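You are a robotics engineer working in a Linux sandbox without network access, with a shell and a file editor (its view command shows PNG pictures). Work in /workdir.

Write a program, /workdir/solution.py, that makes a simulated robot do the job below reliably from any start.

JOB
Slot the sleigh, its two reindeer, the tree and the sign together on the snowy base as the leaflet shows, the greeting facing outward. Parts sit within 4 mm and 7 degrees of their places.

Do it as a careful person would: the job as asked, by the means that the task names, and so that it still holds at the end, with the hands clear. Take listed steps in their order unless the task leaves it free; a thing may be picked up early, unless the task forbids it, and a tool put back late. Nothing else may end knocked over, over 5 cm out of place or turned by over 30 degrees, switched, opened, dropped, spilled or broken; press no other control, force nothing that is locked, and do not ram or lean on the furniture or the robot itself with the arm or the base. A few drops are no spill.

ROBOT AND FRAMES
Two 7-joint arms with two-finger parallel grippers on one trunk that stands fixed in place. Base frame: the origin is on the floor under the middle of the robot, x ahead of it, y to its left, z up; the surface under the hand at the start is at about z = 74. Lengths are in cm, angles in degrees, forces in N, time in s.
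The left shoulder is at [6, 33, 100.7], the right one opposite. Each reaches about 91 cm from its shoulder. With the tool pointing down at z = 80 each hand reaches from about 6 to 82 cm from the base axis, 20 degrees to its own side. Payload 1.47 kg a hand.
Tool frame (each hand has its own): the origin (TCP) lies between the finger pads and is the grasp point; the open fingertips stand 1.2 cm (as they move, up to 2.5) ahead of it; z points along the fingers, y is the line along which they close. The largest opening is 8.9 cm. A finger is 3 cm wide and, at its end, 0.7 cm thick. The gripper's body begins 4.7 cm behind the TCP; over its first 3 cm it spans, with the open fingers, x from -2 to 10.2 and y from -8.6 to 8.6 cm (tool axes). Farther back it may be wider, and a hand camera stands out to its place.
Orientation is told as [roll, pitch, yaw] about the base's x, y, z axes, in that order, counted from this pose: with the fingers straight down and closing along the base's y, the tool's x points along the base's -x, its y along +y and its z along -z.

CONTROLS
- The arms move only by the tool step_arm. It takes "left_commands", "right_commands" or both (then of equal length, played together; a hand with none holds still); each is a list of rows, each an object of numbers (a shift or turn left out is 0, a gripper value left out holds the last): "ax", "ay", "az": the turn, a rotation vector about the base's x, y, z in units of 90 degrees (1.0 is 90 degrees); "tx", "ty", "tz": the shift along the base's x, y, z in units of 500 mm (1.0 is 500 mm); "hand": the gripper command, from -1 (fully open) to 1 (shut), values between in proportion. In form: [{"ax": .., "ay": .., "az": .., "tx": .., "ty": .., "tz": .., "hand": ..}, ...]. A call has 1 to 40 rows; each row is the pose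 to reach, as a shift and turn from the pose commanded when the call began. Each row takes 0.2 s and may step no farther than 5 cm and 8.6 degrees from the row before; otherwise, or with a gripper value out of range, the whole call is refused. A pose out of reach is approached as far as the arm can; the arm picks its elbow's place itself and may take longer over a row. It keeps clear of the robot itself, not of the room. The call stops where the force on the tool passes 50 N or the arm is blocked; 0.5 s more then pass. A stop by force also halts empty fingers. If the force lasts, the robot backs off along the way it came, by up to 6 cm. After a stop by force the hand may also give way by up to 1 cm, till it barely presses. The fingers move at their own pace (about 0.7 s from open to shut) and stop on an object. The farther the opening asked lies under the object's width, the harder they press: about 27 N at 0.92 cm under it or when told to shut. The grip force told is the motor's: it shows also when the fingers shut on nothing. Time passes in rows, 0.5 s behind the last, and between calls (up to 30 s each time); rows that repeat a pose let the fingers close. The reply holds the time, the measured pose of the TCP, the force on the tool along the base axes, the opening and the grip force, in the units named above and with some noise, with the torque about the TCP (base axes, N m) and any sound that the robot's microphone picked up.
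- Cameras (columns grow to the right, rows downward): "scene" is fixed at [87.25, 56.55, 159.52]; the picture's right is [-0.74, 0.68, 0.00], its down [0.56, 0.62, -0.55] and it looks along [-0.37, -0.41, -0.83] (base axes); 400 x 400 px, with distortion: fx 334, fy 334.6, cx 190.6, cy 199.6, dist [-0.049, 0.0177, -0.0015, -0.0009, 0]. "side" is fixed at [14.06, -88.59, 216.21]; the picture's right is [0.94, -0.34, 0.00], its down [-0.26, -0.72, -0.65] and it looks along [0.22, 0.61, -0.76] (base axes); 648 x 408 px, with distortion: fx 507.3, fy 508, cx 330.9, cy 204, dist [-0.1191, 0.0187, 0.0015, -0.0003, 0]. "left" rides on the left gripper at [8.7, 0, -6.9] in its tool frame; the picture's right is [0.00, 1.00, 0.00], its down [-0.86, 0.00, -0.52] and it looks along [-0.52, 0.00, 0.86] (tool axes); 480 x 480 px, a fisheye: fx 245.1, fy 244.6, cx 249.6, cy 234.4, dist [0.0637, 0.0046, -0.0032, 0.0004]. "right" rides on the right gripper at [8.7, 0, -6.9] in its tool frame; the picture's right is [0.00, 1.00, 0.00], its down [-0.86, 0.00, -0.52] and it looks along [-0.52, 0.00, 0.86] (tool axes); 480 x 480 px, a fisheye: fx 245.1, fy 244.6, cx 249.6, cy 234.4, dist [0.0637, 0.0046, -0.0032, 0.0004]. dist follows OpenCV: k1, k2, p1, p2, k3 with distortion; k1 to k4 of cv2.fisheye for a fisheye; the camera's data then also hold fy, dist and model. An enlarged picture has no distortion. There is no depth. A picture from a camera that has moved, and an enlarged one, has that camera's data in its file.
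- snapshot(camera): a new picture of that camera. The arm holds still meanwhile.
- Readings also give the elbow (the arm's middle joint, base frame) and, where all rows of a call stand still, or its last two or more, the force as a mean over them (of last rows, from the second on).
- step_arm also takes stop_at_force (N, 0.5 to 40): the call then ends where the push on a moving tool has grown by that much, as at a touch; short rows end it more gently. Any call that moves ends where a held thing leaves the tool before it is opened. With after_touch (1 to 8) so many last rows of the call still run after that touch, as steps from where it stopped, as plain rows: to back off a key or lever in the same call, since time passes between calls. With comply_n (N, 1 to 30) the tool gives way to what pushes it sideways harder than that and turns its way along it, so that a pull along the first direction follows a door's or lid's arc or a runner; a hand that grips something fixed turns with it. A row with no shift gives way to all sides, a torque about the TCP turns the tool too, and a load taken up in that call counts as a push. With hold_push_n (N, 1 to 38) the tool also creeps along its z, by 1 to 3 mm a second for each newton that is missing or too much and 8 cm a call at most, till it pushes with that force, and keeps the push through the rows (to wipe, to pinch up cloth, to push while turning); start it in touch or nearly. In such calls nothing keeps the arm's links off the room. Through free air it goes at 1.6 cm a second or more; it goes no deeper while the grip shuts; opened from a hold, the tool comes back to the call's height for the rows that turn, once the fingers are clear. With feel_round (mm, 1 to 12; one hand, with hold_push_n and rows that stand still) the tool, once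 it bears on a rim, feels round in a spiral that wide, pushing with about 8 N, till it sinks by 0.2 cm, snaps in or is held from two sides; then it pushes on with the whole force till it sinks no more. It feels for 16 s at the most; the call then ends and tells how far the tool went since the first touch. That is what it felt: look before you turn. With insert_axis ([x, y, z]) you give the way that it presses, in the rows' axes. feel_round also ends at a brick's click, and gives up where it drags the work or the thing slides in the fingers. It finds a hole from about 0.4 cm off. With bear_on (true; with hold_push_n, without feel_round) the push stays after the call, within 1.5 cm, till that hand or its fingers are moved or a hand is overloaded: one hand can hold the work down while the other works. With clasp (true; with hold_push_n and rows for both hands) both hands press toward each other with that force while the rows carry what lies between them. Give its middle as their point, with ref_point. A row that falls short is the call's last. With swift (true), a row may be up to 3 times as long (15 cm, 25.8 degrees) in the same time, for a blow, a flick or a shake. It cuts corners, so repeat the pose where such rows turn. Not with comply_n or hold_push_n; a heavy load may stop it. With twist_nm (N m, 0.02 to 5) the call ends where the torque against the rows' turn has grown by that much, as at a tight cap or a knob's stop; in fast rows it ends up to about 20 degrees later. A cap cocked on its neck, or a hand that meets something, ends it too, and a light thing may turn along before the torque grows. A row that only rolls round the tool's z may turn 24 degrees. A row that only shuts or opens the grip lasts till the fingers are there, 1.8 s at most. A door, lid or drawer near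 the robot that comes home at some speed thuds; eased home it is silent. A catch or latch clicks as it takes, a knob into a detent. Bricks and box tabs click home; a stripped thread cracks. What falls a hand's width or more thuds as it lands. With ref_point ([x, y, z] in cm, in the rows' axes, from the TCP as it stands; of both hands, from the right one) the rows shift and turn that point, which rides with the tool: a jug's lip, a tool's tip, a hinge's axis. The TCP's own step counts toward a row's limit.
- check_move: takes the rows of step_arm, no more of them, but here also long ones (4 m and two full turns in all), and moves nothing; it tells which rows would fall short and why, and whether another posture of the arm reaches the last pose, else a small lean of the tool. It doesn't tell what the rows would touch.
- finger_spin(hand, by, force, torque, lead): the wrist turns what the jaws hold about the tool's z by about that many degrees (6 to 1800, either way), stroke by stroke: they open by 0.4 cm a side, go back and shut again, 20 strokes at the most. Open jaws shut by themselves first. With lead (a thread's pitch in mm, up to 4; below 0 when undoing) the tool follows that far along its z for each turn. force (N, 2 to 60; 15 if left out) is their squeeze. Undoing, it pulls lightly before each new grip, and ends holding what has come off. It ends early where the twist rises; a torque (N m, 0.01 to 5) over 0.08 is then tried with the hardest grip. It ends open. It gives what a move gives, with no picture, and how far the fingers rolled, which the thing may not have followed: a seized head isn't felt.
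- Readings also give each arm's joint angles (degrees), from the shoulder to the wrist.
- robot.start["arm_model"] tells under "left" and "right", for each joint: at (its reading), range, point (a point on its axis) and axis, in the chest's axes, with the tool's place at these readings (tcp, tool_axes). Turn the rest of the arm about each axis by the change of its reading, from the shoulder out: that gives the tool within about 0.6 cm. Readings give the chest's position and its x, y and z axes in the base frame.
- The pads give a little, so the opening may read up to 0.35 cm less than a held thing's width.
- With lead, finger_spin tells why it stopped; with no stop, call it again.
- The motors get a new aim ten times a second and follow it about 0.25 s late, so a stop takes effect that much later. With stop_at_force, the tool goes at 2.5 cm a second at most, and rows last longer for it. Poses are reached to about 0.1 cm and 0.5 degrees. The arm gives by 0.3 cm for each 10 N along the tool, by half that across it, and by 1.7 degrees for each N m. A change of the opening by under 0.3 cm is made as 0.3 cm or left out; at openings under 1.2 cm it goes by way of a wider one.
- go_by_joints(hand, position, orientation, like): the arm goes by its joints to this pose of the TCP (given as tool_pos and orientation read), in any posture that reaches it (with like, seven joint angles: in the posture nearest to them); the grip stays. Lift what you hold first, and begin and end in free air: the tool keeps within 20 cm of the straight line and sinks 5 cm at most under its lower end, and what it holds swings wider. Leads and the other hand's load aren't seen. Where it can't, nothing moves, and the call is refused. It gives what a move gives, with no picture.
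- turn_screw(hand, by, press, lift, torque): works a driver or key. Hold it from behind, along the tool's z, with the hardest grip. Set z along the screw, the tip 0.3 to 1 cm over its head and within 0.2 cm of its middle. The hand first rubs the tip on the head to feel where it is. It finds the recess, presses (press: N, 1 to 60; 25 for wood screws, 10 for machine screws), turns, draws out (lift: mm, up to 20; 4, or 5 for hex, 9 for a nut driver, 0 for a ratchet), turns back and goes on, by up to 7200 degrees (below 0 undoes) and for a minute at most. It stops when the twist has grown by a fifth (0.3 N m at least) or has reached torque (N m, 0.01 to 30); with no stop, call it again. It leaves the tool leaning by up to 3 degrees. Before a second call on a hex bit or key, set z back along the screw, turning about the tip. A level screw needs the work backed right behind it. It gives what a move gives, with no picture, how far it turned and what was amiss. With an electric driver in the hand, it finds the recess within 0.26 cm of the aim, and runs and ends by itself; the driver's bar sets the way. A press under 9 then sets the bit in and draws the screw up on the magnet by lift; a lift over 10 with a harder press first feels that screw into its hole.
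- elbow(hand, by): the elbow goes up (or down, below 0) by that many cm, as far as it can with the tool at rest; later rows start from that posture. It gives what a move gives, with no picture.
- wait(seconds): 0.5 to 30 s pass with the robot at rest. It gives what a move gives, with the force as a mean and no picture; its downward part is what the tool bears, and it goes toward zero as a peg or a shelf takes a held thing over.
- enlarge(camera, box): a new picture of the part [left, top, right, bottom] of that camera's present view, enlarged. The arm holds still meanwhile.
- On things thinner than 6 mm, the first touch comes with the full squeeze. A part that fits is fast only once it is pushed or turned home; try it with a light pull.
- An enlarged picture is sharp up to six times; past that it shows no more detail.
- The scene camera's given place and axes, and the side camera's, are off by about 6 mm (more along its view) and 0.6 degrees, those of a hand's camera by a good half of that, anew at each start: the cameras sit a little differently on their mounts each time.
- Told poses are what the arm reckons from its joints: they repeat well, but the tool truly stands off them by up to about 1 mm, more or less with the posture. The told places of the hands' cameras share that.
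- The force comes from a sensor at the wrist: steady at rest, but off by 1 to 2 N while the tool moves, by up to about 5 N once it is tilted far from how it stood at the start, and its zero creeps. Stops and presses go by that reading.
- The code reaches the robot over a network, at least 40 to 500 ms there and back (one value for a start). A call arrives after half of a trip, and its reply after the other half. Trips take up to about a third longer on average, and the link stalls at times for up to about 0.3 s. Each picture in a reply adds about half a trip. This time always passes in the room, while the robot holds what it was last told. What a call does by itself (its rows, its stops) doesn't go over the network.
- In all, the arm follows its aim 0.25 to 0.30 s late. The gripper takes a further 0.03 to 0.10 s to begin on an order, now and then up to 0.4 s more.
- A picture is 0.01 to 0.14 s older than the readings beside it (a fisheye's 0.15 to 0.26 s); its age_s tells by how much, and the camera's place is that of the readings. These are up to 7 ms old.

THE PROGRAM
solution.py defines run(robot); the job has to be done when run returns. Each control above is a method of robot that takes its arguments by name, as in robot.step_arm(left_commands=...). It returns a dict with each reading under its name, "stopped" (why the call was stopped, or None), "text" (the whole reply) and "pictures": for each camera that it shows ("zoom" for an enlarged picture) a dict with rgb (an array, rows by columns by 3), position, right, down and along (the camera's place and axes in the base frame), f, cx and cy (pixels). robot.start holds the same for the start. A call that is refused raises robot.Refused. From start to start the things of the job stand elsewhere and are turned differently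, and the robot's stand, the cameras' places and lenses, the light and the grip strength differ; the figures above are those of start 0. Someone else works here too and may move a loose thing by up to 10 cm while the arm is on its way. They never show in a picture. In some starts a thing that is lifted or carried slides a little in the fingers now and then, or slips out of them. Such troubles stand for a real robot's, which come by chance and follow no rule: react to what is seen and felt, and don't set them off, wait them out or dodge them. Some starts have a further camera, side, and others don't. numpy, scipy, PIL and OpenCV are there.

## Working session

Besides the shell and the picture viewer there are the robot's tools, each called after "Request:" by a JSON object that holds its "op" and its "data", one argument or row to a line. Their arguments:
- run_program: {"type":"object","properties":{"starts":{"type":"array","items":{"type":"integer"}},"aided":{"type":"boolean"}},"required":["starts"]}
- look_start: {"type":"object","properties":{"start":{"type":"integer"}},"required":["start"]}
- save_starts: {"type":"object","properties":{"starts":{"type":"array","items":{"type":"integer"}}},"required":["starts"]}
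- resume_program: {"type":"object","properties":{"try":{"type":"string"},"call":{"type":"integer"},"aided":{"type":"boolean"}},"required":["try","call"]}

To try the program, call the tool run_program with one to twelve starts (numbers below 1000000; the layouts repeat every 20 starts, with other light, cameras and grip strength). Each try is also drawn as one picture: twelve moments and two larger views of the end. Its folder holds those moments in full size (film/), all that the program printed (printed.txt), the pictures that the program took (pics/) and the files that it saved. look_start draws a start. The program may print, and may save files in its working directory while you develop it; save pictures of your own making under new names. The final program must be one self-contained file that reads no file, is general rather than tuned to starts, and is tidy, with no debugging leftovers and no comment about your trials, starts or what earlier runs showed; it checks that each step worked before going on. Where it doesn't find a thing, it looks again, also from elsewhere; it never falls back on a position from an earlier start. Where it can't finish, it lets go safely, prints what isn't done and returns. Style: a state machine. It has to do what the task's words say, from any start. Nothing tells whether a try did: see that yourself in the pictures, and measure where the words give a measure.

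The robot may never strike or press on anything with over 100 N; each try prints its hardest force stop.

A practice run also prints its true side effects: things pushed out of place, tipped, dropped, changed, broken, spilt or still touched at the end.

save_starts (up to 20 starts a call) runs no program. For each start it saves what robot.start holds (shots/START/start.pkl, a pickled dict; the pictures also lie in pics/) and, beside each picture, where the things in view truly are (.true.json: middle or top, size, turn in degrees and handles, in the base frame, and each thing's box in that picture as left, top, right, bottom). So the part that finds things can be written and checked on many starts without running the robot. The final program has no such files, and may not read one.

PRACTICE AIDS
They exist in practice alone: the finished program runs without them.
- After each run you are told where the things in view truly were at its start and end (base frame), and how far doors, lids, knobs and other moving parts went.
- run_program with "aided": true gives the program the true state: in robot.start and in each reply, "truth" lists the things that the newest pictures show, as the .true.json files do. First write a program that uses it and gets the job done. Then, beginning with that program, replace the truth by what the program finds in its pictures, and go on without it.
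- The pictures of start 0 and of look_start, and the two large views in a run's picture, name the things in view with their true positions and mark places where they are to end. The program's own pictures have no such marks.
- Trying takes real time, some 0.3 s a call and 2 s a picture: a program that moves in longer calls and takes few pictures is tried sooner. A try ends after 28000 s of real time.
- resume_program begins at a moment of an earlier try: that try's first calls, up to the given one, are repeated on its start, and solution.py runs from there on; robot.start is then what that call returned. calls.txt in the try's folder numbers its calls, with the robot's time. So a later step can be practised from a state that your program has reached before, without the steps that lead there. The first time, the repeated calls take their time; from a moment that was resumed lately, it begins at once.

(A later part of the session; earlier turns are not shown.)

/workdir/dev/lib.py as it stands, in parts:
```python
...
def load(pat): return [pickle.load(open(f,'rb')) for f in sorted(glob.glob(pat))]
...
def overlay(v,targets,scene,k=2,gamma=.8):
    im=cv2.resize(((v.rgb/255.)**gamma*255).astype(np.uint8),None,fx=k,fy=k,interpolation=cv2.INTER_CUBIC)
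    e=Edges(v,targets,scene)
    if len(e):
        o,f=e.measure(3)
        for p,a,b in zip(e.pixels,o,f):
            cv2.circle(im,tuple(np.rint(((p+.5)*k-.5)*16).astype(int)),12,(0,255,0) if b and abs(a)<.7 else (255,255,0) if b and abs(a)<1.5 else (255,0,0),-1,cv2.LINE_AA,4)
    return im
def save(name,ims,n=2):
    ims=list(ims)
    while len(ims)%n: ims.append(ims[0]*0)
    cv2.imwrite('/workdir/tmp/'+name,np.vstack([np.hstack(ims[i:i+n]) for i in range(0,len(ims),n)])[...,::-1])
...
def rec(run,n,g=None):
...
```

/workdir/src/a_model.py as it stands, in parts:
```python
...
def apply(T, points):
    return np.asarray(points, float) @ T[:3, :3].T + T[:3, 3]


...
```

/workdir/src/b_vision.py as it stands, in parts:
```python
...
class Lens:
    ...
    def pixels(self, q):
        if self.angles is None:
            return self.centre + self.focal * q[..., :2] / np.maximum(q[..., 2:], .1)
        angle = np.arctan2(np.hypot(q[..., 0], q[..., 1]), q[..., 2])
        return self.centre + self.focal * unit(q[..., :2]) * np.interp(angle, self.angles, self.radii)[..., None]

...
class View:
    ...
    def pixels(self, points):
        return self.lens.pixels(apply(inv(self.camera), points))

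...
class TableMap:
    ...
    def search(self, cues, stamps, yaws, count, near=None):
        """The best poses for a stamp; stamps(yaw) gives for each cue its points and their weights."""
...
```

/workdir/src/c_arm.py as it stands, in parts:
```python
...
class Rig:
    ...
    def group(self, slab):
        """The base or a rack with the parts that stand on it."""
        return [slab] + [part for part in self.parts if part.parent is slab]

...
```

```bash
cd /workdir; cat > dev/ins.py <<'E'
import sys,re,glob,collections
rows=collections.defaultdict(list)
for d in sorted(glob.glob('/workdir/runs/%s_*'%sys.argv[1])):
    st=None; cur=None
    for l in open(d+'/log.txt'):
        m=re.match(r"\s*[\d.]+ ([A-Z_]+) (?:\('([a-z ]+)', (\d+)\)|None)",l)
        if m:
            st=m.group(1)
            if st=='INSERT': cur=[d.split('start')[1]+':']; rows[m.group(2)].append(cur)
            continue
        if st=='INSERT' and ' err ' in l:
            e=re.search(r'err \[([^\]]*)\]',l).group(1).split(); cur.append(('f' if 'feel' in l else '')+'%.0f'%float(e[2]))
for k,v in rows.items(): print(k,' '.join(c[0]+'>'.join(c[1:]) for c in v))
E
python dev/ins.py 012; for s in 22 24 23 26; do echo "== $s"; awk '/ (AIM|INSERT|RELEASE|CHOOSE|APPROACH|GRIP|CARRY|SEEK|DRAW_BASE|DRAW_RACK)/{st=$2; p=$3} p~/seat/ && (st=="AIM"||st=="INSERT"||st=="RELEASE") && /seat|err/' runs/012_start$s/log.txt | sed -e 's/; the commanded.*//; s/the force on the tool changed by as much as was asked/FORCE/; s/ sp \[[^]]*\]//; s/\[.stopped.*//; s/\[.the right.*//' | tr -s ' ' | cut -c1-200; done
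```

```text
wall 10:0 10:0 20:5>f2>2 20:0 22:8>f-4 22:-0 23:-0 23:0 24:10>f6>6>f4>3>39 24:13>f6>6>f6>6 24:0 26:0 26:0 27:-1 27:-0 28:8>f-4 28:-1 29:-0 29:0 31:-0 31:-1 32:-0 32:4>f3>3>f2>2 34:1 34:0
bearer 10:0 10:-0 20:-1 20:-1 22:-0 22:-1 23:0 23:0 24:0 24:0 26:-0 26:-1 27:-1 27:-0 28:1 28:9>f-1>-1 29:-0 29:-0 31:-0 31:-0 32:-0 34:-1 34:-1
seat 10:10>f-2>-2 20:-0 22:12>f9>2 23:-0 24:12>f3>2 26:12>f4>4>f-1>-2 27:-0 28:0 29:12>f10>3>f1>1 31:-1 34:-0
backrest 10:3>f3>3>f4>4>69 10:22>f20>20>f20>20 22:0 23:0 24:-0 26:14>f-0>-0 27:-1 28:0 31:0 32:-0 34:14>f-1>-1
dashboard 10:16>f0>0 20:-0 23:17>f0>0 24:-0 26:-0 28:33>f16>16>f-6 32:-0 34:0
leg 10:-1 10:11>f11>11>f11>10>40 10:19>f10>10>f9>9 10:0 10:0 20:-0 20:-0 20:-0 20:19>f16>16>f15>15>37 20:15>f14>14>f11>11 23:1 23:1 23:0 23:7>f0>0 24:-0 24:9>f-0>-0 24:1 24:1 26:-1 26:-0 26:0 26:-0 28:1 28:0 28:9>f0>-0 28:0 32:-0 32:0 32:0 34:9>f-0>-1 34:-0 34:0 34:3>f2>2
body 10:-0 10:8>f-0>-1 20:6>f0>-0 20:0 23:1 23:0 24:-0 26:-1 26:-0 28:0 28:-1 32:-0 34:16>f11>11>f9>4>50 34:3>f1>0 34:8>f-0>-0
antlers 10:15>f14>14>f13>14>44 10:14>f13>14>f13>13 10:-1 20:-1 20:3>f0>0 23:-1 23:-2 24:-1 26:-2 26:-0 28:-2 28:-1 32:-2 34:-2
sign 10:0 23:8>f-0>-0 24:1 26:1 32:-0 34:1
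short tree 20:-0 23:7>f-0>-0 24:5>f3>3>f1>1 26:2 28:10>f1>1 32:0 34:0
tall tree 20:-0 23:36>f-0>-0 24:37>f8>1 26:36>f7>0 28:37>f8>1 32:41>f12>11>f3>2 34:36>f-0>-0
star 20:0 23:-1 24:1 26:1 28:-1 32:-0 34:0
== 22
 284.8 AIM ('seat', 4)
 286.8 right 6 [45.18 5.48 83.7 ] j7 -12 w 5.6 F [-0.3 0.1 -0.3] err [ 0.4 -0.3 21.9] [-0.1 0.1 0.1] 
 286.8 TRUE seat [0. 0. 0.1] [45.2, 5.5, 82.1] -6.0 0 [81.9, 82.2] model 81.8 82.2
 286.8 fit [35] seat 1 x [-0.01 -0.1 -0.09] share 0.72 218 sup [0.58 0.81 0.85] 0.0s
 286.8 INSERT ('seat', 4)
 289.6 right 15 {'stop_at_force': 7} [45.18 5.7 82.72] j7 -11 w 5.6 F [-0.3 0.3 0.9] err [-0.1 0.9 11.9] [-0.1 0.1 -0. ] 
 306.8 right 2 {'hold_push_n': 10, 'feel_round': 3, 'insert_axis': [0, 0, -1]} [45.34 5.78 82.43] j7 -10 w 5.6 F [3.6 0.2 8.5] err [1.4 2.1 9. ] [ 0.7 0.2 -2.7] 
 309.9 right 11 {'stop_at_force': 7} [45.34 5.92 81.72] j7 -10 w 5.6 F [-0.5 -0.2 1.4] err [1.6 3.2 1.9] [-0.2 -0.8 -1. ] 
 309.9 RELEASE ('seat', 4)
 313.5 TRUE seat [0.2 0.1 0.6] [45.4, 5.6, 80.4] -7.0 14 [79.7, 81.1] model 79.7 80.0
 313.5 fit [36] seat 1 x [0.05 0.02 0.06 0.7 3.28 0.36] share 0.18 110 sup [0.18 0.22 0.15 0.24 0.16 0.18] 0.0s
 313.5 fit [36] seat 1 x [ 0.08 0.01 0.97 4.52 1.48 -0.95] share 0.52 179 sup [0.32 0.82 0.59 0.75 0.41 0.36] 0.0s
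== 24
 370.8 AIM ('seat', 4)
 373.6 right 6 [45.21 -6.27 83.69] j7 -23 w 5.6 F [ 0.1 0.1 -0.7] err [ 0.3 0. 22.2] [0.1 0. 0.2] 
 373.6 TRUE seat [ 0. -0. -0.] [45.2, -6.3, 82.0] -34.0 0 [81.9, 82.2] model 81.9 82.2
 373.6 fit [34] seat 1 x [ 0.04 -0.04 0.06] share 0.89 197 sup [0.82 0.93 0.94] 0.0s
 373.6 INSERT ('seat', 4)
 377.1 right 15 {'stop_at_force': 7} [45.25 -6.17 82.72] j7 -23 w 5.6 F [-0.2 0.2 -0.8] err [ 0.2 0.8 12.3] [0.2 0.1 0.3] 
 394.7 right 2 {'hold_push_n': 10, 'feel_round': 3, 'insert_axis': [0, 0, -1]} [45.12 -6.27 81.77] j7 -22 w 5.6 F [-1.6 2.3 7.1] err [-0.3 -0.8 2.8] [ 0.2 -0. -0.2] 
 396.9 right 7 {'stop_at_force': 7} [45.17 -6.3 81.66] j7 -24 w 5.6 F [-0.5 0.6 0.3] err [ 0.2 -0.8 1.7] [-0. 0.2 1. ] 
 396.9 RELEASE ('seat', 4)
 401.2 TRUE seat [-0. 0.1 0.4] [45.2, -6.2, 80.2] -33.0 0 [80.0, 80.4] model 79.7 80.0
 401.2 fit [35] seat 1 x [-0.11 -0.08 0.21 0.04 -0.6 -0.09] share 0.70 97 sup [0.67 0.85 0.86 0.79 0.87 0.67] 0.0s
== 23
 255.5 AIM ('seat', 4)
 258.0 right 6 [54.71 1.11 83.62] j7 -6 w 5.61 F [-0.2 -0.1 -0.3] err [ 0.1 -0.3 21.7] [-0. 0.1 0.4] 
 258.0 TRUE seat [-0.1 0.1 0.1] [54.7, 1.2, 82.0] -43.0 1 [81.8, 82.2] model 81.8 82.1
 258.0 fit [33] seat 1 x [ 0.01 0.07 -0.33] share 0.73 214 sup [0.46 0.96 0.92] 0.0s
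 258.0 INSERT ('seat', 4)
 262.6 right 16 {'stop_at_force': 7} [54.75 1.16 81.44] j7 -6 w 5.61 F [-1.1 -0.3 4.3] err [-0.1 1.1 -0.3] [ 0.1 -0.1 0.1] 
 262.6 RELEASE ('seat', 4)
 267.3 TRUE seat [-0.1 0.1 0. ] [54.7, 1.2, 79.8] -43.0 0 [79.6, 79.9] model 79.6 79.9
 267.3 fit [34] seat 1 x [-0.01 0. 0.02 0.67 -0.56 -0.08] share 0.69 97 sup [0.67 0.74 0.87 0.72 0.89 0.62] 0.0s
== 26
 255.7 AIM ('seat', 4)
 257.8 right 6 [58.12 9.78 83.55] j7 -53 w 5.61 F [ 0.1 0.1 -0.5] err [ 0.1 -0. 21.4] [-0. -0.1 -0. ] 
 257.8 TRUE seat [0.1 0. 0. ] [58.2, 9.8, 81.9] 18.0 1 [81.7, 82.1] model 81.7 82.0
 257.8 fit [35] seat 1 x [ 0.05 -0.05 -0.41] share 0.70 198 sup [0.65 0.68 0.73] 0.0s
 257.8 INSERT ('seat', 4)
 260.5 right 16 {'stop_at_force': 7} [58. 9.82 82.7 ] j7 -54 w 5.61 F [-1. -1.3 0.7] err [-0.2 0.4 12.4] [ 0.2 -0.4 0.3] 
 269.6 right 2 {'hold_push_n': 10, 'feel_round': 3, 'insert_axis': [0, 0, -1]} [57.81 9.74 81.88] j7 -56 w 5.61 F [ 0.3 0.1 -0.2] err [-2.4 0.3 4.2] [0.2 0. 2.2] 
 271.7 right 8 {'stop_at_force': 7} [57.83 9.83 81.86] j7 -54 w 5.61 F [-0.4 -0.1 0.6] err [-1.9 1. 4. ] [0.2 0. 0.3] 
 289.5 right 2 {'hold_push_n': 10, 'feel_round': 5, 'insert_axis': [0, 0, -1]} [57.88 9.92 81.37] j7 -54 w 5.61 F [-0.7 -0.1 9.5] err [-1.6 1.2 -0.9] [-1.7 1.4 0.2] 
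 291.1 right 5 {'stop_at_force': 7} [57.85 9.87 81.29] j7 -54 w 5.61 F [-1. 0.4 10.8] err [-1.7 1.3 -1.7] [-0.1 0.2 0.2] 
 291.1 RELEASE ('seat', 4)
 295.8 TRUE seat [-0.3 0.2 -0. ] [57.8, 9.9, 79.8] 18.0 0 [79.6, 79.9] model 79.7 80.0
 295.8 fit [36] seat 1 x [-0.02 -0.01 0.07 0.32 -0.24 0.43] share 0.75 111 sup [0.74 0.74 0.9 0.73 0.91 0.62] 0.0s
```

```bash
cd /workdir; for d in runs/012_*; do echo -n "$(basename $d): "; grep -h "slabs" $d/log.txt | sed -e 's/array//g; s/slabs//' | tr -d ' ()' | awk 'NR==1||NR>3' | cut -c1-100 | tr '\n' ' ' | cut -c1-420; echo; done; awk '/ (AIM|INSERT|RELEASE|CHOOSE|APPROACH|GRIP|CARRY|SEEK|DRAW_BASE|DRAW_RACK)/{st=$2} st=="DRAW_BASE"||st=="DRAW_RACK"' runs/012_start26/log.txt | sed -e 's/ sp \[[^]]*\]//' | tr -s ' ' | cut -c1-150 | head -42
```

```text
012_start10: 22.3[[52.2,10.84,75.6,-147.14],[61.,43.92,75.3,-111.55],[62.92,-25.2,75.3,-86.28]]25.25 1028.7[[51.7,11.2,75.58,-146.46],[60.81,44.17,75.32,-111.33],[62.55,-24.95,75.29,-85.77]]25.25 

012_start20: 22.0[[53.46,12.58,75.6,-1.23],[55.93,44.68,75.3,-96.09],[50.52,-17.2,75.3,-104.02]]19.0 163.1[[43.65,8.01,75.6,0.27],[56.03,44.3,75.29,-95.99],[50.52,-17.2,75.3,-104.02]]19.0 182.3[[42.58,6.8,75.58,0.95],[56.03,44.3,75.29,-95.99],[50.52,-17.2,75.3,-104.02]]19.0 

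012_start22: 14.7[[60.3,12.25,75.6,10.97],[64.62,49.05,75.3,-89.22],[61.14,-16.64,75.3,-99.77]]24.75 149.3[[47.64,5.3,75.59,-5.47],[64.85,49.09,75.32,-89.09],[61.14,-16.64,75.3,-99.77]]24.75 169.3[[47.64,5.3,75.59,-5.47],[62.57,49.14,75.37,-89.03],[61.14,-16.64,75.3,-99.77]]24.75 379.7[[47.57,5.31,75.56,-5.49],[62.63,49.13,75.38,-88.9],[60.94,-17.17,75.32,-100.07]]24.75 

012_start23: 22.1[[61.92,0.41,75.6,-44.04],[59.33,32.48,75.3,-91.2],[58.02,-33.18,75.3,-86.95]]25.0 140.5[[56.5,-0.55,75.64,-43.31],[59.17,32.88,75.33,-91.07],[58.02,-33.18,75.3,-86.95]]25.0 765.1[[56.51,-0.15,75.57,-44.22],[59.14,32.91,75.36,-91.17],[57.86,-32.99,75.32,-86.91]]25.0 

012_start24: 22.5[[55.75,-4.72,75.6,149.53],[47.75,24.52,75.3,-88.76],[56.81,-33.13,75.3,-88.75]]19.75 242.6[[43.11,-4.89,75.57,146.07],[48.32,23.79,75.35,-88.6],[56.81,-33.13,75.3,-88.75]]19.75 922.7[[43.98,-4.54,75.66,147.45],[48.22,23.87,75.4,-88.52],[56.73,-33.2,75.3,-88.83]]19.75 

012_start26: 14.6[[64.89,6.8,75.6,-162.04],[68.77,43.4,75.3,-78.37],[67.43,-22.37,75.3,-71.42]]30.5 132.0[[55.72,9.08,75.56,-162.25],[69.31,43.36,75.32,-78.08],[67.43,-22.37,75.3,-71.42]]30.5 151.6[[55.72,9.08,75.56,-162.25],[63.78,43.36,75.39,-78.15],[67.43,-22.37,75.3,-71.42]]30.5 533.7[[55.47,9.02,75.53,-162.18],[63.87,43.39,75.31,-78.23],[63.62,-22.77,75.28,-70.97]]30.5 800.0[[55.45,9.22,75.68,-162.15],[69.31,43.51,75.46,-77.

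012_start27: 22.2[[51.39,0.38,75.6,16.88],[59.37,30.9,75.3,-98.91],[60.66,-32.34,75.3,-81.51]]19.75 152.7[[47.65,-1.84,75.6,18.61],[59.3,31.17,75.25,-98.99],[60.66,-32.34,75.3,-81.51]]19.75 

012_start28: 21.4[[52.49,-3.44,75.6,163.33],[64.8,31.41,75.3,-93.],[51.83,-34.67,75.3,-84.39]]20.25 161.3[[46.44,-1.48,75.61,163.91],[65.26,31.42,75.29,-92.94],[51.83,-34.67,75.3,-84.39]]20.25 

012_start29: 14.9[[59.51,12.67,75.6,19.08],[59.47,45.39,75.3,-58.31],[69.07,-20.09,75.3,-93.06]]24.25 133.5[[46.98,1.42,75.52,7.29],[59.49,45.12,75.36,-58.31],[69.07,-20.09,75.3,-93.06]]24.25 315.7[[47.29,1.45,75.59,7.5],[59.46,45.1,75.34,-58.38],[69.09,-19.97,75.32,-93.09]]24.25 

012_start31: 21.5[[58.68,7.95,75.6,27.01],[67.42,37.41,75.3,-84.14],[68.12,-26.69,75.3,-87.86]]24.5 143.5[[49.32,-2.97,75.55,28.61],[67.2,37.2,75.3,-84.23],[68.12,-26.69,75.3,-87.86]]24.5 166.1[[49.32,-2.97,75.55,28.61],[64.31,37.24,75.25,-84.35],[68.12,-26.69,75.3,-87.86]]24.5 286.6[[48.11,-4.27,75.61,28.99],[64.32,37.22,75.32,-84.26],[68.12,-26.69,75.3,-87.86]]24.5 

012_start32: 33.9[[60.39,13.98,75.6,95.63],[58.85,47.36,75.3,-79.81],[66.05,-18.91,75.3,-92.52]]19.0 167.1[[43.12,12.67,75.54,109.11],[59.45,47.55,75.32,-79.77],[66.05,-18.91,75.3,-92.52]]19.0 185.3[[41.8,11.42,75.55,109.16],[59.45,47.55,75.32,-79.77],[66.05,-18.91,75.3,-92.52]]19.0 765.3[[40.96,11.94,75.59,108.04],[59.37,47.56,75.28,-79.9],[65.58,-18.93,75.3,-92.65]]19.0 

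012_start34: 15.5[[55.65,-6.53,75.6,146.67],[56.98,27.81,75.3,-89.53],[65.8,-39.57,75.3,-88.7]]20.0 149.1[[48.08,-0.1,75.66,145.38],[57.08,27.45,75.33,-89.54],[65.8,-39.57,75.3,-88.7]]20.0 168.2[[46.84,1.13,75.58,145.06],[57.08,27.45,75.33,-89.54],[65.8,-39.57,75.3,-88.7]]20.0 672.4[[46.5,1.29,75.59,143.58],[57.1,27.46,75.3,-89.54],[63.93,-39.22,75.29,-88.34]]20.0 963.1[[46.41,1.18,75.62,143.53],[57.13,27.68,75.34,-89.35],[63.9,-

 109.9 DRAW_BASE ('wall', 1)
 113.3 left 2 [66.39 11.17 90.61] j7 44 w 1.27 F [ 0.2 -0.2 0. ] 
 115.2 left 7 [66.64 8.53 90.62] j7 69 w 1.27 F [ 0.3 -0.2 0.1] 
 115.2 fit [17] base 2 x [-0.03 0.04 0.01 0.03] share 0.98 915 sup [0.99 0.98 0.99 0.99] 0.1s
 117.4 left 7 [68.17 4.25 84.53] j7 76 w 1.27 F [ 0.2 -0.4 0.2] 
 121.0 left 15 {'stop_at_force': 5} [68.12 4.19 80.05] j7 79 w 1.27 F [ 0.2 -0.1 0.4] 
 121.9 left 1 [68.13 4.23 80.05] j7 79 w 0.31 F [0.2 0.7 0.2] 
 127.9 left 27 {'stop_at_force': 20} [57.98 7.21 80.47] j7 93 w 0.31 F [ 5. -1. 4.9] 
 129.2 left 1 [57.96 7.21 80.46] j7 93 w 1.27 F [ 0.1 -0.7 0.2] 
 132.0 left 11 [55.4 13.92 90.09] j7 75 w 1.27 F [ 0.2 -0.3 -0.2] 
 132.0 fit [18] base 2 x [-0.47 -0. -0.04 -0.56] share 0.96 1180 sup [0.97 0.96 0.97 0.98] 0.1s
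 132.0 slabs [array([ 55.72, 9.08, 75.56, -162.25]), array([ 69.31, 43.36, 75.32, -78.08]), array([ 67.43, -22.37, 75.3 , -71.42])] 30.5
 132.0 DRAW_RACK ('wall', 1)
 133.3 left 2 [55.41 13.91 90.71] j7 74 w 1.27 F [ 0.1 -0.3 -0.2] 
 137.3 left 17 [58.25 42.11 90.74] j7 88 w 2.6 F [ 0.4 -0.5 -0.1] 
 137.3 fit [19] left rack 10 x [-0.05 -0.04 0.09 -0. ] share 0.97 1076 sup [0.93 0.98 0.96 0.96] 0.1s
 139.8 left 9 [62.58 43.05 81.9 ] j7 86 w 2.6 F [-0.1 0. 0.2] 
 143.0 left 13 {'stop_at_force': 5} [62.59 43.03 78.09] j7 85 w 2.6 F [ 0.4 -0.1 0. ] 
 144.0 left 1 [62.62 43.01 78.2 ] j7 85 w 1.52 F [-0.8 -0.5 2. ] 
 147.5 left 15 {'stop_at_force': 20} [57.14 42.98 78.2 ] j7 84 w 1.52 F [ 3.9 -0.4 1.2] 
 148.5 left 1 [56.92 43.03 78.16] j7 84 w 2.6 F [ 0.2 -0.4 -0.2] 
 151.6 left 13 [50.06 41.52 90.3 ] j7 90 w 2.6 F [ 0.3 -0.3 0.1] 
 151.6 fit [20] left rack 10 x [-0.02 -0.04 -0.03 0.14] share 0.98 1141 sup [0.94 0.99 0.99 0.96] 0.1s
 151.6 slabs [array([ 55.72, 9.08, 75.56, -162.25]), array([ 63.78, 43.36, 75.39, -78.15]), array([ 67.43, -22.37, 75.3 , -71.42])] 30.5
 517.1 DRAW_RACK ('body', 12)
 521.4 right 17 [ 60. -24.05 89.86] j7 -98 w 2.6 F [ 0.2 0.1 -0.2] 
 521.4 fit [65] right rack 4 x [ 0.03 0.05 0.07 -0.05] share 0.98 802 sup [0.93 0.99 0.99 0.96] 0.1s
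 523.9 right 9 [ 64.31 -22.59 79.67] j7 -96 w 2.6 F [-0.1 0. 0. ] 
 526.0 right 8 {'stop_at_force': 5} [ 64.33 -22.57 78.05] j7 -96 w 2.6 F [ 0. 0. -0.1] 
 527.0 right 1 [ 64.32 -22.57 78.06] j7 -96 w 1.52 F [ 0.1 0. -0.2] 
 529.5 right 10 {'stop_at_force': 20} [ 61.25 -22.53 78.07] j7 -95 w 1.52 F [ 2.5 -0.3 1.5] 
 530.7 right 1 [ 61.12 -22.52 77.99] j7 -95 w 2.6 F [ 0.1 -0.1 0. ] 
 533.7 right 12 [ 54.41 -24.81 89.96] j7 -98 w 2.6 F [ 0. -0.2 -0.2] 
 533.7 fit [66] right rack 4 x [ 0.01 -0.05 -0.02 0.04] share 0.95 827 sup [0.85 0.98 0.99 0.93] 0.1s
 533.7 slabs [array([ 55.47, 9.02, 75.53, -162.18]), array([ 63.87, 43.39, 75.31, -78.23]), array([ 63.62, -22.77, 75.28, -70.97])] 30.5
```

```bash
cd /workdir; for s in 20 23 24 26 28 34; do echo "== $s"; awk '/ (AIM|INSERT|RELEASE|CHOOSE|APPROACH|GRIP|CARRY|SEEK|DRAW_BASE|DRAW_RACK)/{st=$2; p=$3} p~/tall/ && (st=="AIM"||st=="INSERT"||st=="RELEASE") && /tree|err/ && !/AIM|INSERT|RELEASE|TRUE/' runs/012_start$s/log.txt | sed -e 's/; the commanded.*//; s/ sp \[[^]]*\]//; s/\[.stopped.*//; s/\[.the left.*//; s/sup.*//; s/{.*}.*F/F/' | tr -s ' ' | cut -c1-200; done; grep -h "fit.* \(antlers\|body\) 1 x" runs/012_start2[468]/log.txt | sed -e 's/ sp \[[^]]*\]//; s/sup.*//' | tr -s ' ' | awk 'NF>14' | head -20
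```

```text
== 20
 845.5 left 5 [27.24 8.83 94.58] j7 2 w 0.29 F [ 0. 0. -0.4] err [-0.3 0.2 85.4] [ 0.3 -0. -0.1] 
 845.5 fit [91] tall tree 1 x [ 0.01 -0.01 -0.03] share 1.00 114 
 845.5 fit [91] short tree 1 x [0.15] share 0.97 298 
 853.4 left 32 F [-0.1 0.3 0.2] err [ 0.7 0.3 -0.4] [ 0.3 -0. -0.1] 
 857.0 fit [92] tall tree 1 x [-0. 0.02 -0.02 0.37 0.18 -0.76] share 0.89 243 
== 23
 677.9 left 5 [46.69 11.43 94.74] j7 73 w 0.27 F [-0.1 0.2 1.3] err [-0. 0. 86.2] [-0.1 -0. 0.1] 
 677.9 fit [81] tall tree 1 x [0. 0.03 0.01] share 1.00 108 
 677.9 fit [81] short tree 1 x [-0.14] share 0.94 304 
 683.9 left 33 F [-0.5 0. 2.5] err [ 0.1 0.3 35.8] [-0.1 -0.1 0. ] 
 690.4 left 2 F [-0.3 0.2 1.4] err [-0. 0.4 -0.2] [0. 0.8 0. ] 
 692.2 left 5 F [-1.5 0.5 7.2] err [ 0.2 0.8 -0.5] [-0.3 -0.1 0. ] 
 696.6 fit [82] tall tree 1 x [ 0.01 0.01 0.03 0.47 -0.28 0.18] share 0.93 234 
== 24
 830.9 left 5 [ 56.18 -13.65 94.53] j7 110 w 0.29 F [ 0.3 -0.1 0.3] err [ 0.3 -0.1 85.4] [-0.1 0. -0.2] 
 830.9 fit [82] tall tree 1 x [ 0.01 -0.04 -0.02] share 1.00 110 
 830.9 fit [82] short tree 1 x [0.02] share 0.96 249 
 837.0 left 33 F [0. 0.2 1.3] err [ 0.3 0.4 37.4] [ 0.1 -0. -0.1] 
 844.5 left 2 F [-0.3 0.2 1.6] err [-0.9 1.5 8.3] [-0.6 -1. 0.1] 
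 847.0 left 8 F [-1.3 0.7 7.2] err [-0.1 2.3 1.3] [0.3 0. 0.1] 
 851.3 fit [83] tall tree 1 x [-0. 0.02 0.06 0.48 -0.48 0.07] share 0.94 220 
== 26
 700.4 left 4 [70.35 12.46 94.61] j7 -50 w 0.28 F [0. 0. 0.1] err [-0.1 0. 85.8] [-0. 0.1 0.1] 
 700.4 fit [95] tall tree 1 x [0.03 0.03 0.03] share 1.00 110 
 700.4 fit [95] short tree 1 x [0.68] share 0.96 253 
 706.0 left 33 F [ 0.1 -0.1 1.3] err [-0.4 0.9 36.3] [ 0.2 -0.2 0. ] 
 711.1 left 2 F [-0.3 0. 1.3] err [0.5 0.4 7.3] [-0.2 0.9 0. ] 
 713.5 left 9 F [-1.3 0.7 5.4] err [0.4 0.5 0.3] [-0.2 0.2 0. ] 
 717.0 fit [96] tall tree 1 x [-0.01 0. -0.03 -0.07 -0.05 -0.08] share 0.95 225 
== 28
 736.4 left 4 [60.63 -6.5 94.49] j7 109 w 0.27 F [-0.4 0. -1. ] err [ 0.4 0. 85.7] [-0.2 0. -0. ] 
 736.4 fit [91] tall tree 1 x [ 0.05 0.07 -0.05] share 1.00 122 
 736.4 fit [91] short tree 1 x [0.12] share 0.94 247 
 742.1 left 33 F [-0.4 0. 0. ] err [ 1. 1.3 36.8] [ 0.2 -0.2 0. ] 
 747.6 left 2 F [0.2 0.3 0.7] err [0.9 1.5 7.7] [0.4 0.6 0. ] 
 749.7 left 7 F [-0.9 1.6 4.8] err [0.6 2. 0.9] [-0. -0. 0.] 
 753.4 fit [92] tall tree 1 x [ 0.01 0.05 0.05 0.55 -0.33 0.14] share 0.93 231 
== 34
 870.5 left 5 [57.77 -8.96 94.52] j7 101 w 0.29 F [-0.9 1.7 -0.1] err [-0.3 -0.3 85.7] [-0.1 -0.2 -0.1] 
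 870.5 fit [88] tall tree 1 x [ 0.01 -0.08 -0.02] share 1.00 114 
 870.5 fit [88] short tree 1 x [-1.14] share 0.97 304 
 876.5 left 32 F [-1.1 1.3 1. ] err [-0.3 0.9 35.8] [ 0. -0.1 -0. ] 
 883.7 left 2 F [-1. 1.4 0.7] err [ 1.5 0.5 -0.1] [ 0.8 -1.1 0.1] 
 885.6 left 5 F [-2. 1.9 4.2] err [ 1.8 1.5 -0.1] [ 0.2 -0.3 0.1] 
 890.0 fit [89] tall tree 1 x [-0. 0.04 0.14 0.74 -0.54 0.18] share 0.91 235 
 676.6 fit [65] body 1 x [ 0.02 -0.03 -0.02 -0.25 -0.34 -0.25] share 0.99 246 
 698.4 fit [67, 68, 69, 70] body 1 x [ 1.49 -0.17] share 0.28 860 
 729.5 fit [75] antlers 1 x [-0.08 -0.12 -0.07 3.61 -0.33 -0.04] share 0.93 240 
 517.1 fit [64] body 1 x [ 0.04 -0.04 -0.02 -0.41 -0.24 -0.12] share 0.98 244 
 559.1 fit [70] body 1 x [ 0.04 -0.03 -0.04 -0.32 -0.05 -0.14] share 0.97 244 
 585.3 fit [74] antlers 1 x [-0.02 0.04 -0.03 -1.07 -0.5 -0.96] share 0.26 213 
 585.3 fit [74] antlers 1 x [ 0.05 -0.11 -0.36 3.39 0.69 -0.8 ] share 0.85 189 
 603.5 fit [75, 76, 77, 78] antlers 1 x [ 0.68 -0.11] share 0.13 146 
 647.2 fit [84, 85, 86, 87] antlers 1 x [ 0.01 -0.01] share 0.00 168 
 553.7 fit [62] body 1 x [ 0.01 -0.03 -0.02 -0.23 -0.38 -0.22] share 0.99 245 
 584.5 fit [66] body 1 x [ 0.03 -0.02 -0.02 -0.32 -0.36 -0.07] share 0.99 245 
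 613.0 fit [70] antlers 1 x [-0.03 0.04 0.02 -1.24 -1.15 -0.81] share 0.28 222 
 613.0 fit [70] antlers 1 x [ 0.04 -0.11 -0.36 2.95 0.57 -0.48] share 0.83 193 
 674.1 fit [80, 81, 82, 83] antlers 1 x [-0.03 -0. ] share 0.06 160 
```

```bash
cd /workdir; export PYTHONDONTWRITEBYTECODE=1; grep -n "RELEASE ('antlers', 13)" -A8 runs/012_start26/log.txt | grep fit | cut -c1-60; cat > dev/t9.py <<'E'
from lib import *
def crop(g,v,p,k=4,h=70):
    c=v.pixels(apply(p.pose,p.middle)); im=overlay(v,[p],g.scene,k); raw=cv2.resize(((v.rgb/255.)**.8*255).astype(np.uint8),None,fx=k,fy=k,interpolation=cv2.INTER_CUBIC)
    x,y=(np.clip(c,h,480-h)*k).astype(int); return [a[y-h*k:y+h*k,x-h*k:x+h*k] for a in (raw,im)]
if __name__=='__main__':
    ims=[]
    for a in sys.argv[1:]:
        run,n,k=a.split(':'); g,v=rec(run,int(n)); ims+=crop(g,v,g.parts[int(k)],3,75)
    save('s.png',ims,4)
E
python - <<'P'
import pickle,glob
for f in sorted(glob.glob('/workdir/runs/012_start26/v*.pkl')):
    r=pickle.load(open(f,'rb'))
    if r['part'] in (4,12,13): print(f[-7:-4],r['state'],r['part'],end='; ')
P
```

```text
506- 585.3    fit [74] base 15 x [-0.05  0.    0.01 -0.01] s
507- 585.3    fit [74] antlers 1 x [-0.02  0.04 -0.03 -1.07 
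508- 585.3    fit [74] antlers 1 x [ 0.05 -0.11 -0.36  3.39 
033 approach 4; 034 carry 4; 035 aim 4; 036 release 4; 065 draw_rack 12; 066 draw_rack 12; 067 approach 12; 068 carry 12; 069 aim 12; 070 release 12; 071 approach 13; 072 carry 13; 073 aim 13; 074 release 13; 075 seek 13; 076 seek 13; 077 seek 13; 078 seek 13; 079 seek 13; 
```

```bash
cd /workdir; ls; cat build.sh; wc -l src/*; ls dev; ls runs | tail -30
```

```text
build.sh
dev
old
pics
runs
shots
solution.py
src
start0
tmp
#!/bin/bash
cd /workdir
python - "$@" <<'P'
import glob,sys
s='\n\n'.join(open(f).read().rstrip('\n')+'\n' for f in sorted(glob.glob('src/[a-z]_*.py')))
if len(sys.argv)>1:
    s+="\nHELPERS = ('run','places','slide','seated','rack_excess','lower_onto','withdraw')\n"+open('dev/footer.py').read()
    for f in sys.argv[2:]: s+='\n'+open(f).read()
open('solution.py','w').write(s); compile(s,'solution.py','exec')
P
  327 src/a_model.py
  358 src/b_vision.py
  234 src/c_arm.py
  133 src/d_plan.py
  120 src/e_find.py
  290 src/f_job.py
 1462 total
ba0.py
ba1.py
ba2.py
ba3.py
base0.py
base1.py
chk1.py
footer.py
ins.py
ins.sh
kin0.py
lib.py
look1.py
o2.py
o3.py
outl.py
raw.py
reach1.py
show.py
stitch.py
t1.py
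t2.py
t3.py
t4.py
t5.py
t6.py
t7.py
t8.py
t9.py
vis0.py
wallo.py
x1.py
x2.py
002_start0
003_start0
004_start0
005_start0
006_start0
007_start0
008_start0
009_start0
009_start1
010_start0
010_start1
010_start10
010_start5
011_start0
011_start14
011_start6
012_start10
012_start20
012_start22
012_start23
012_start24
012_start26
012_start27
012_start28
012_start29
012_start31
012_start32
012_start34
013_start27
```

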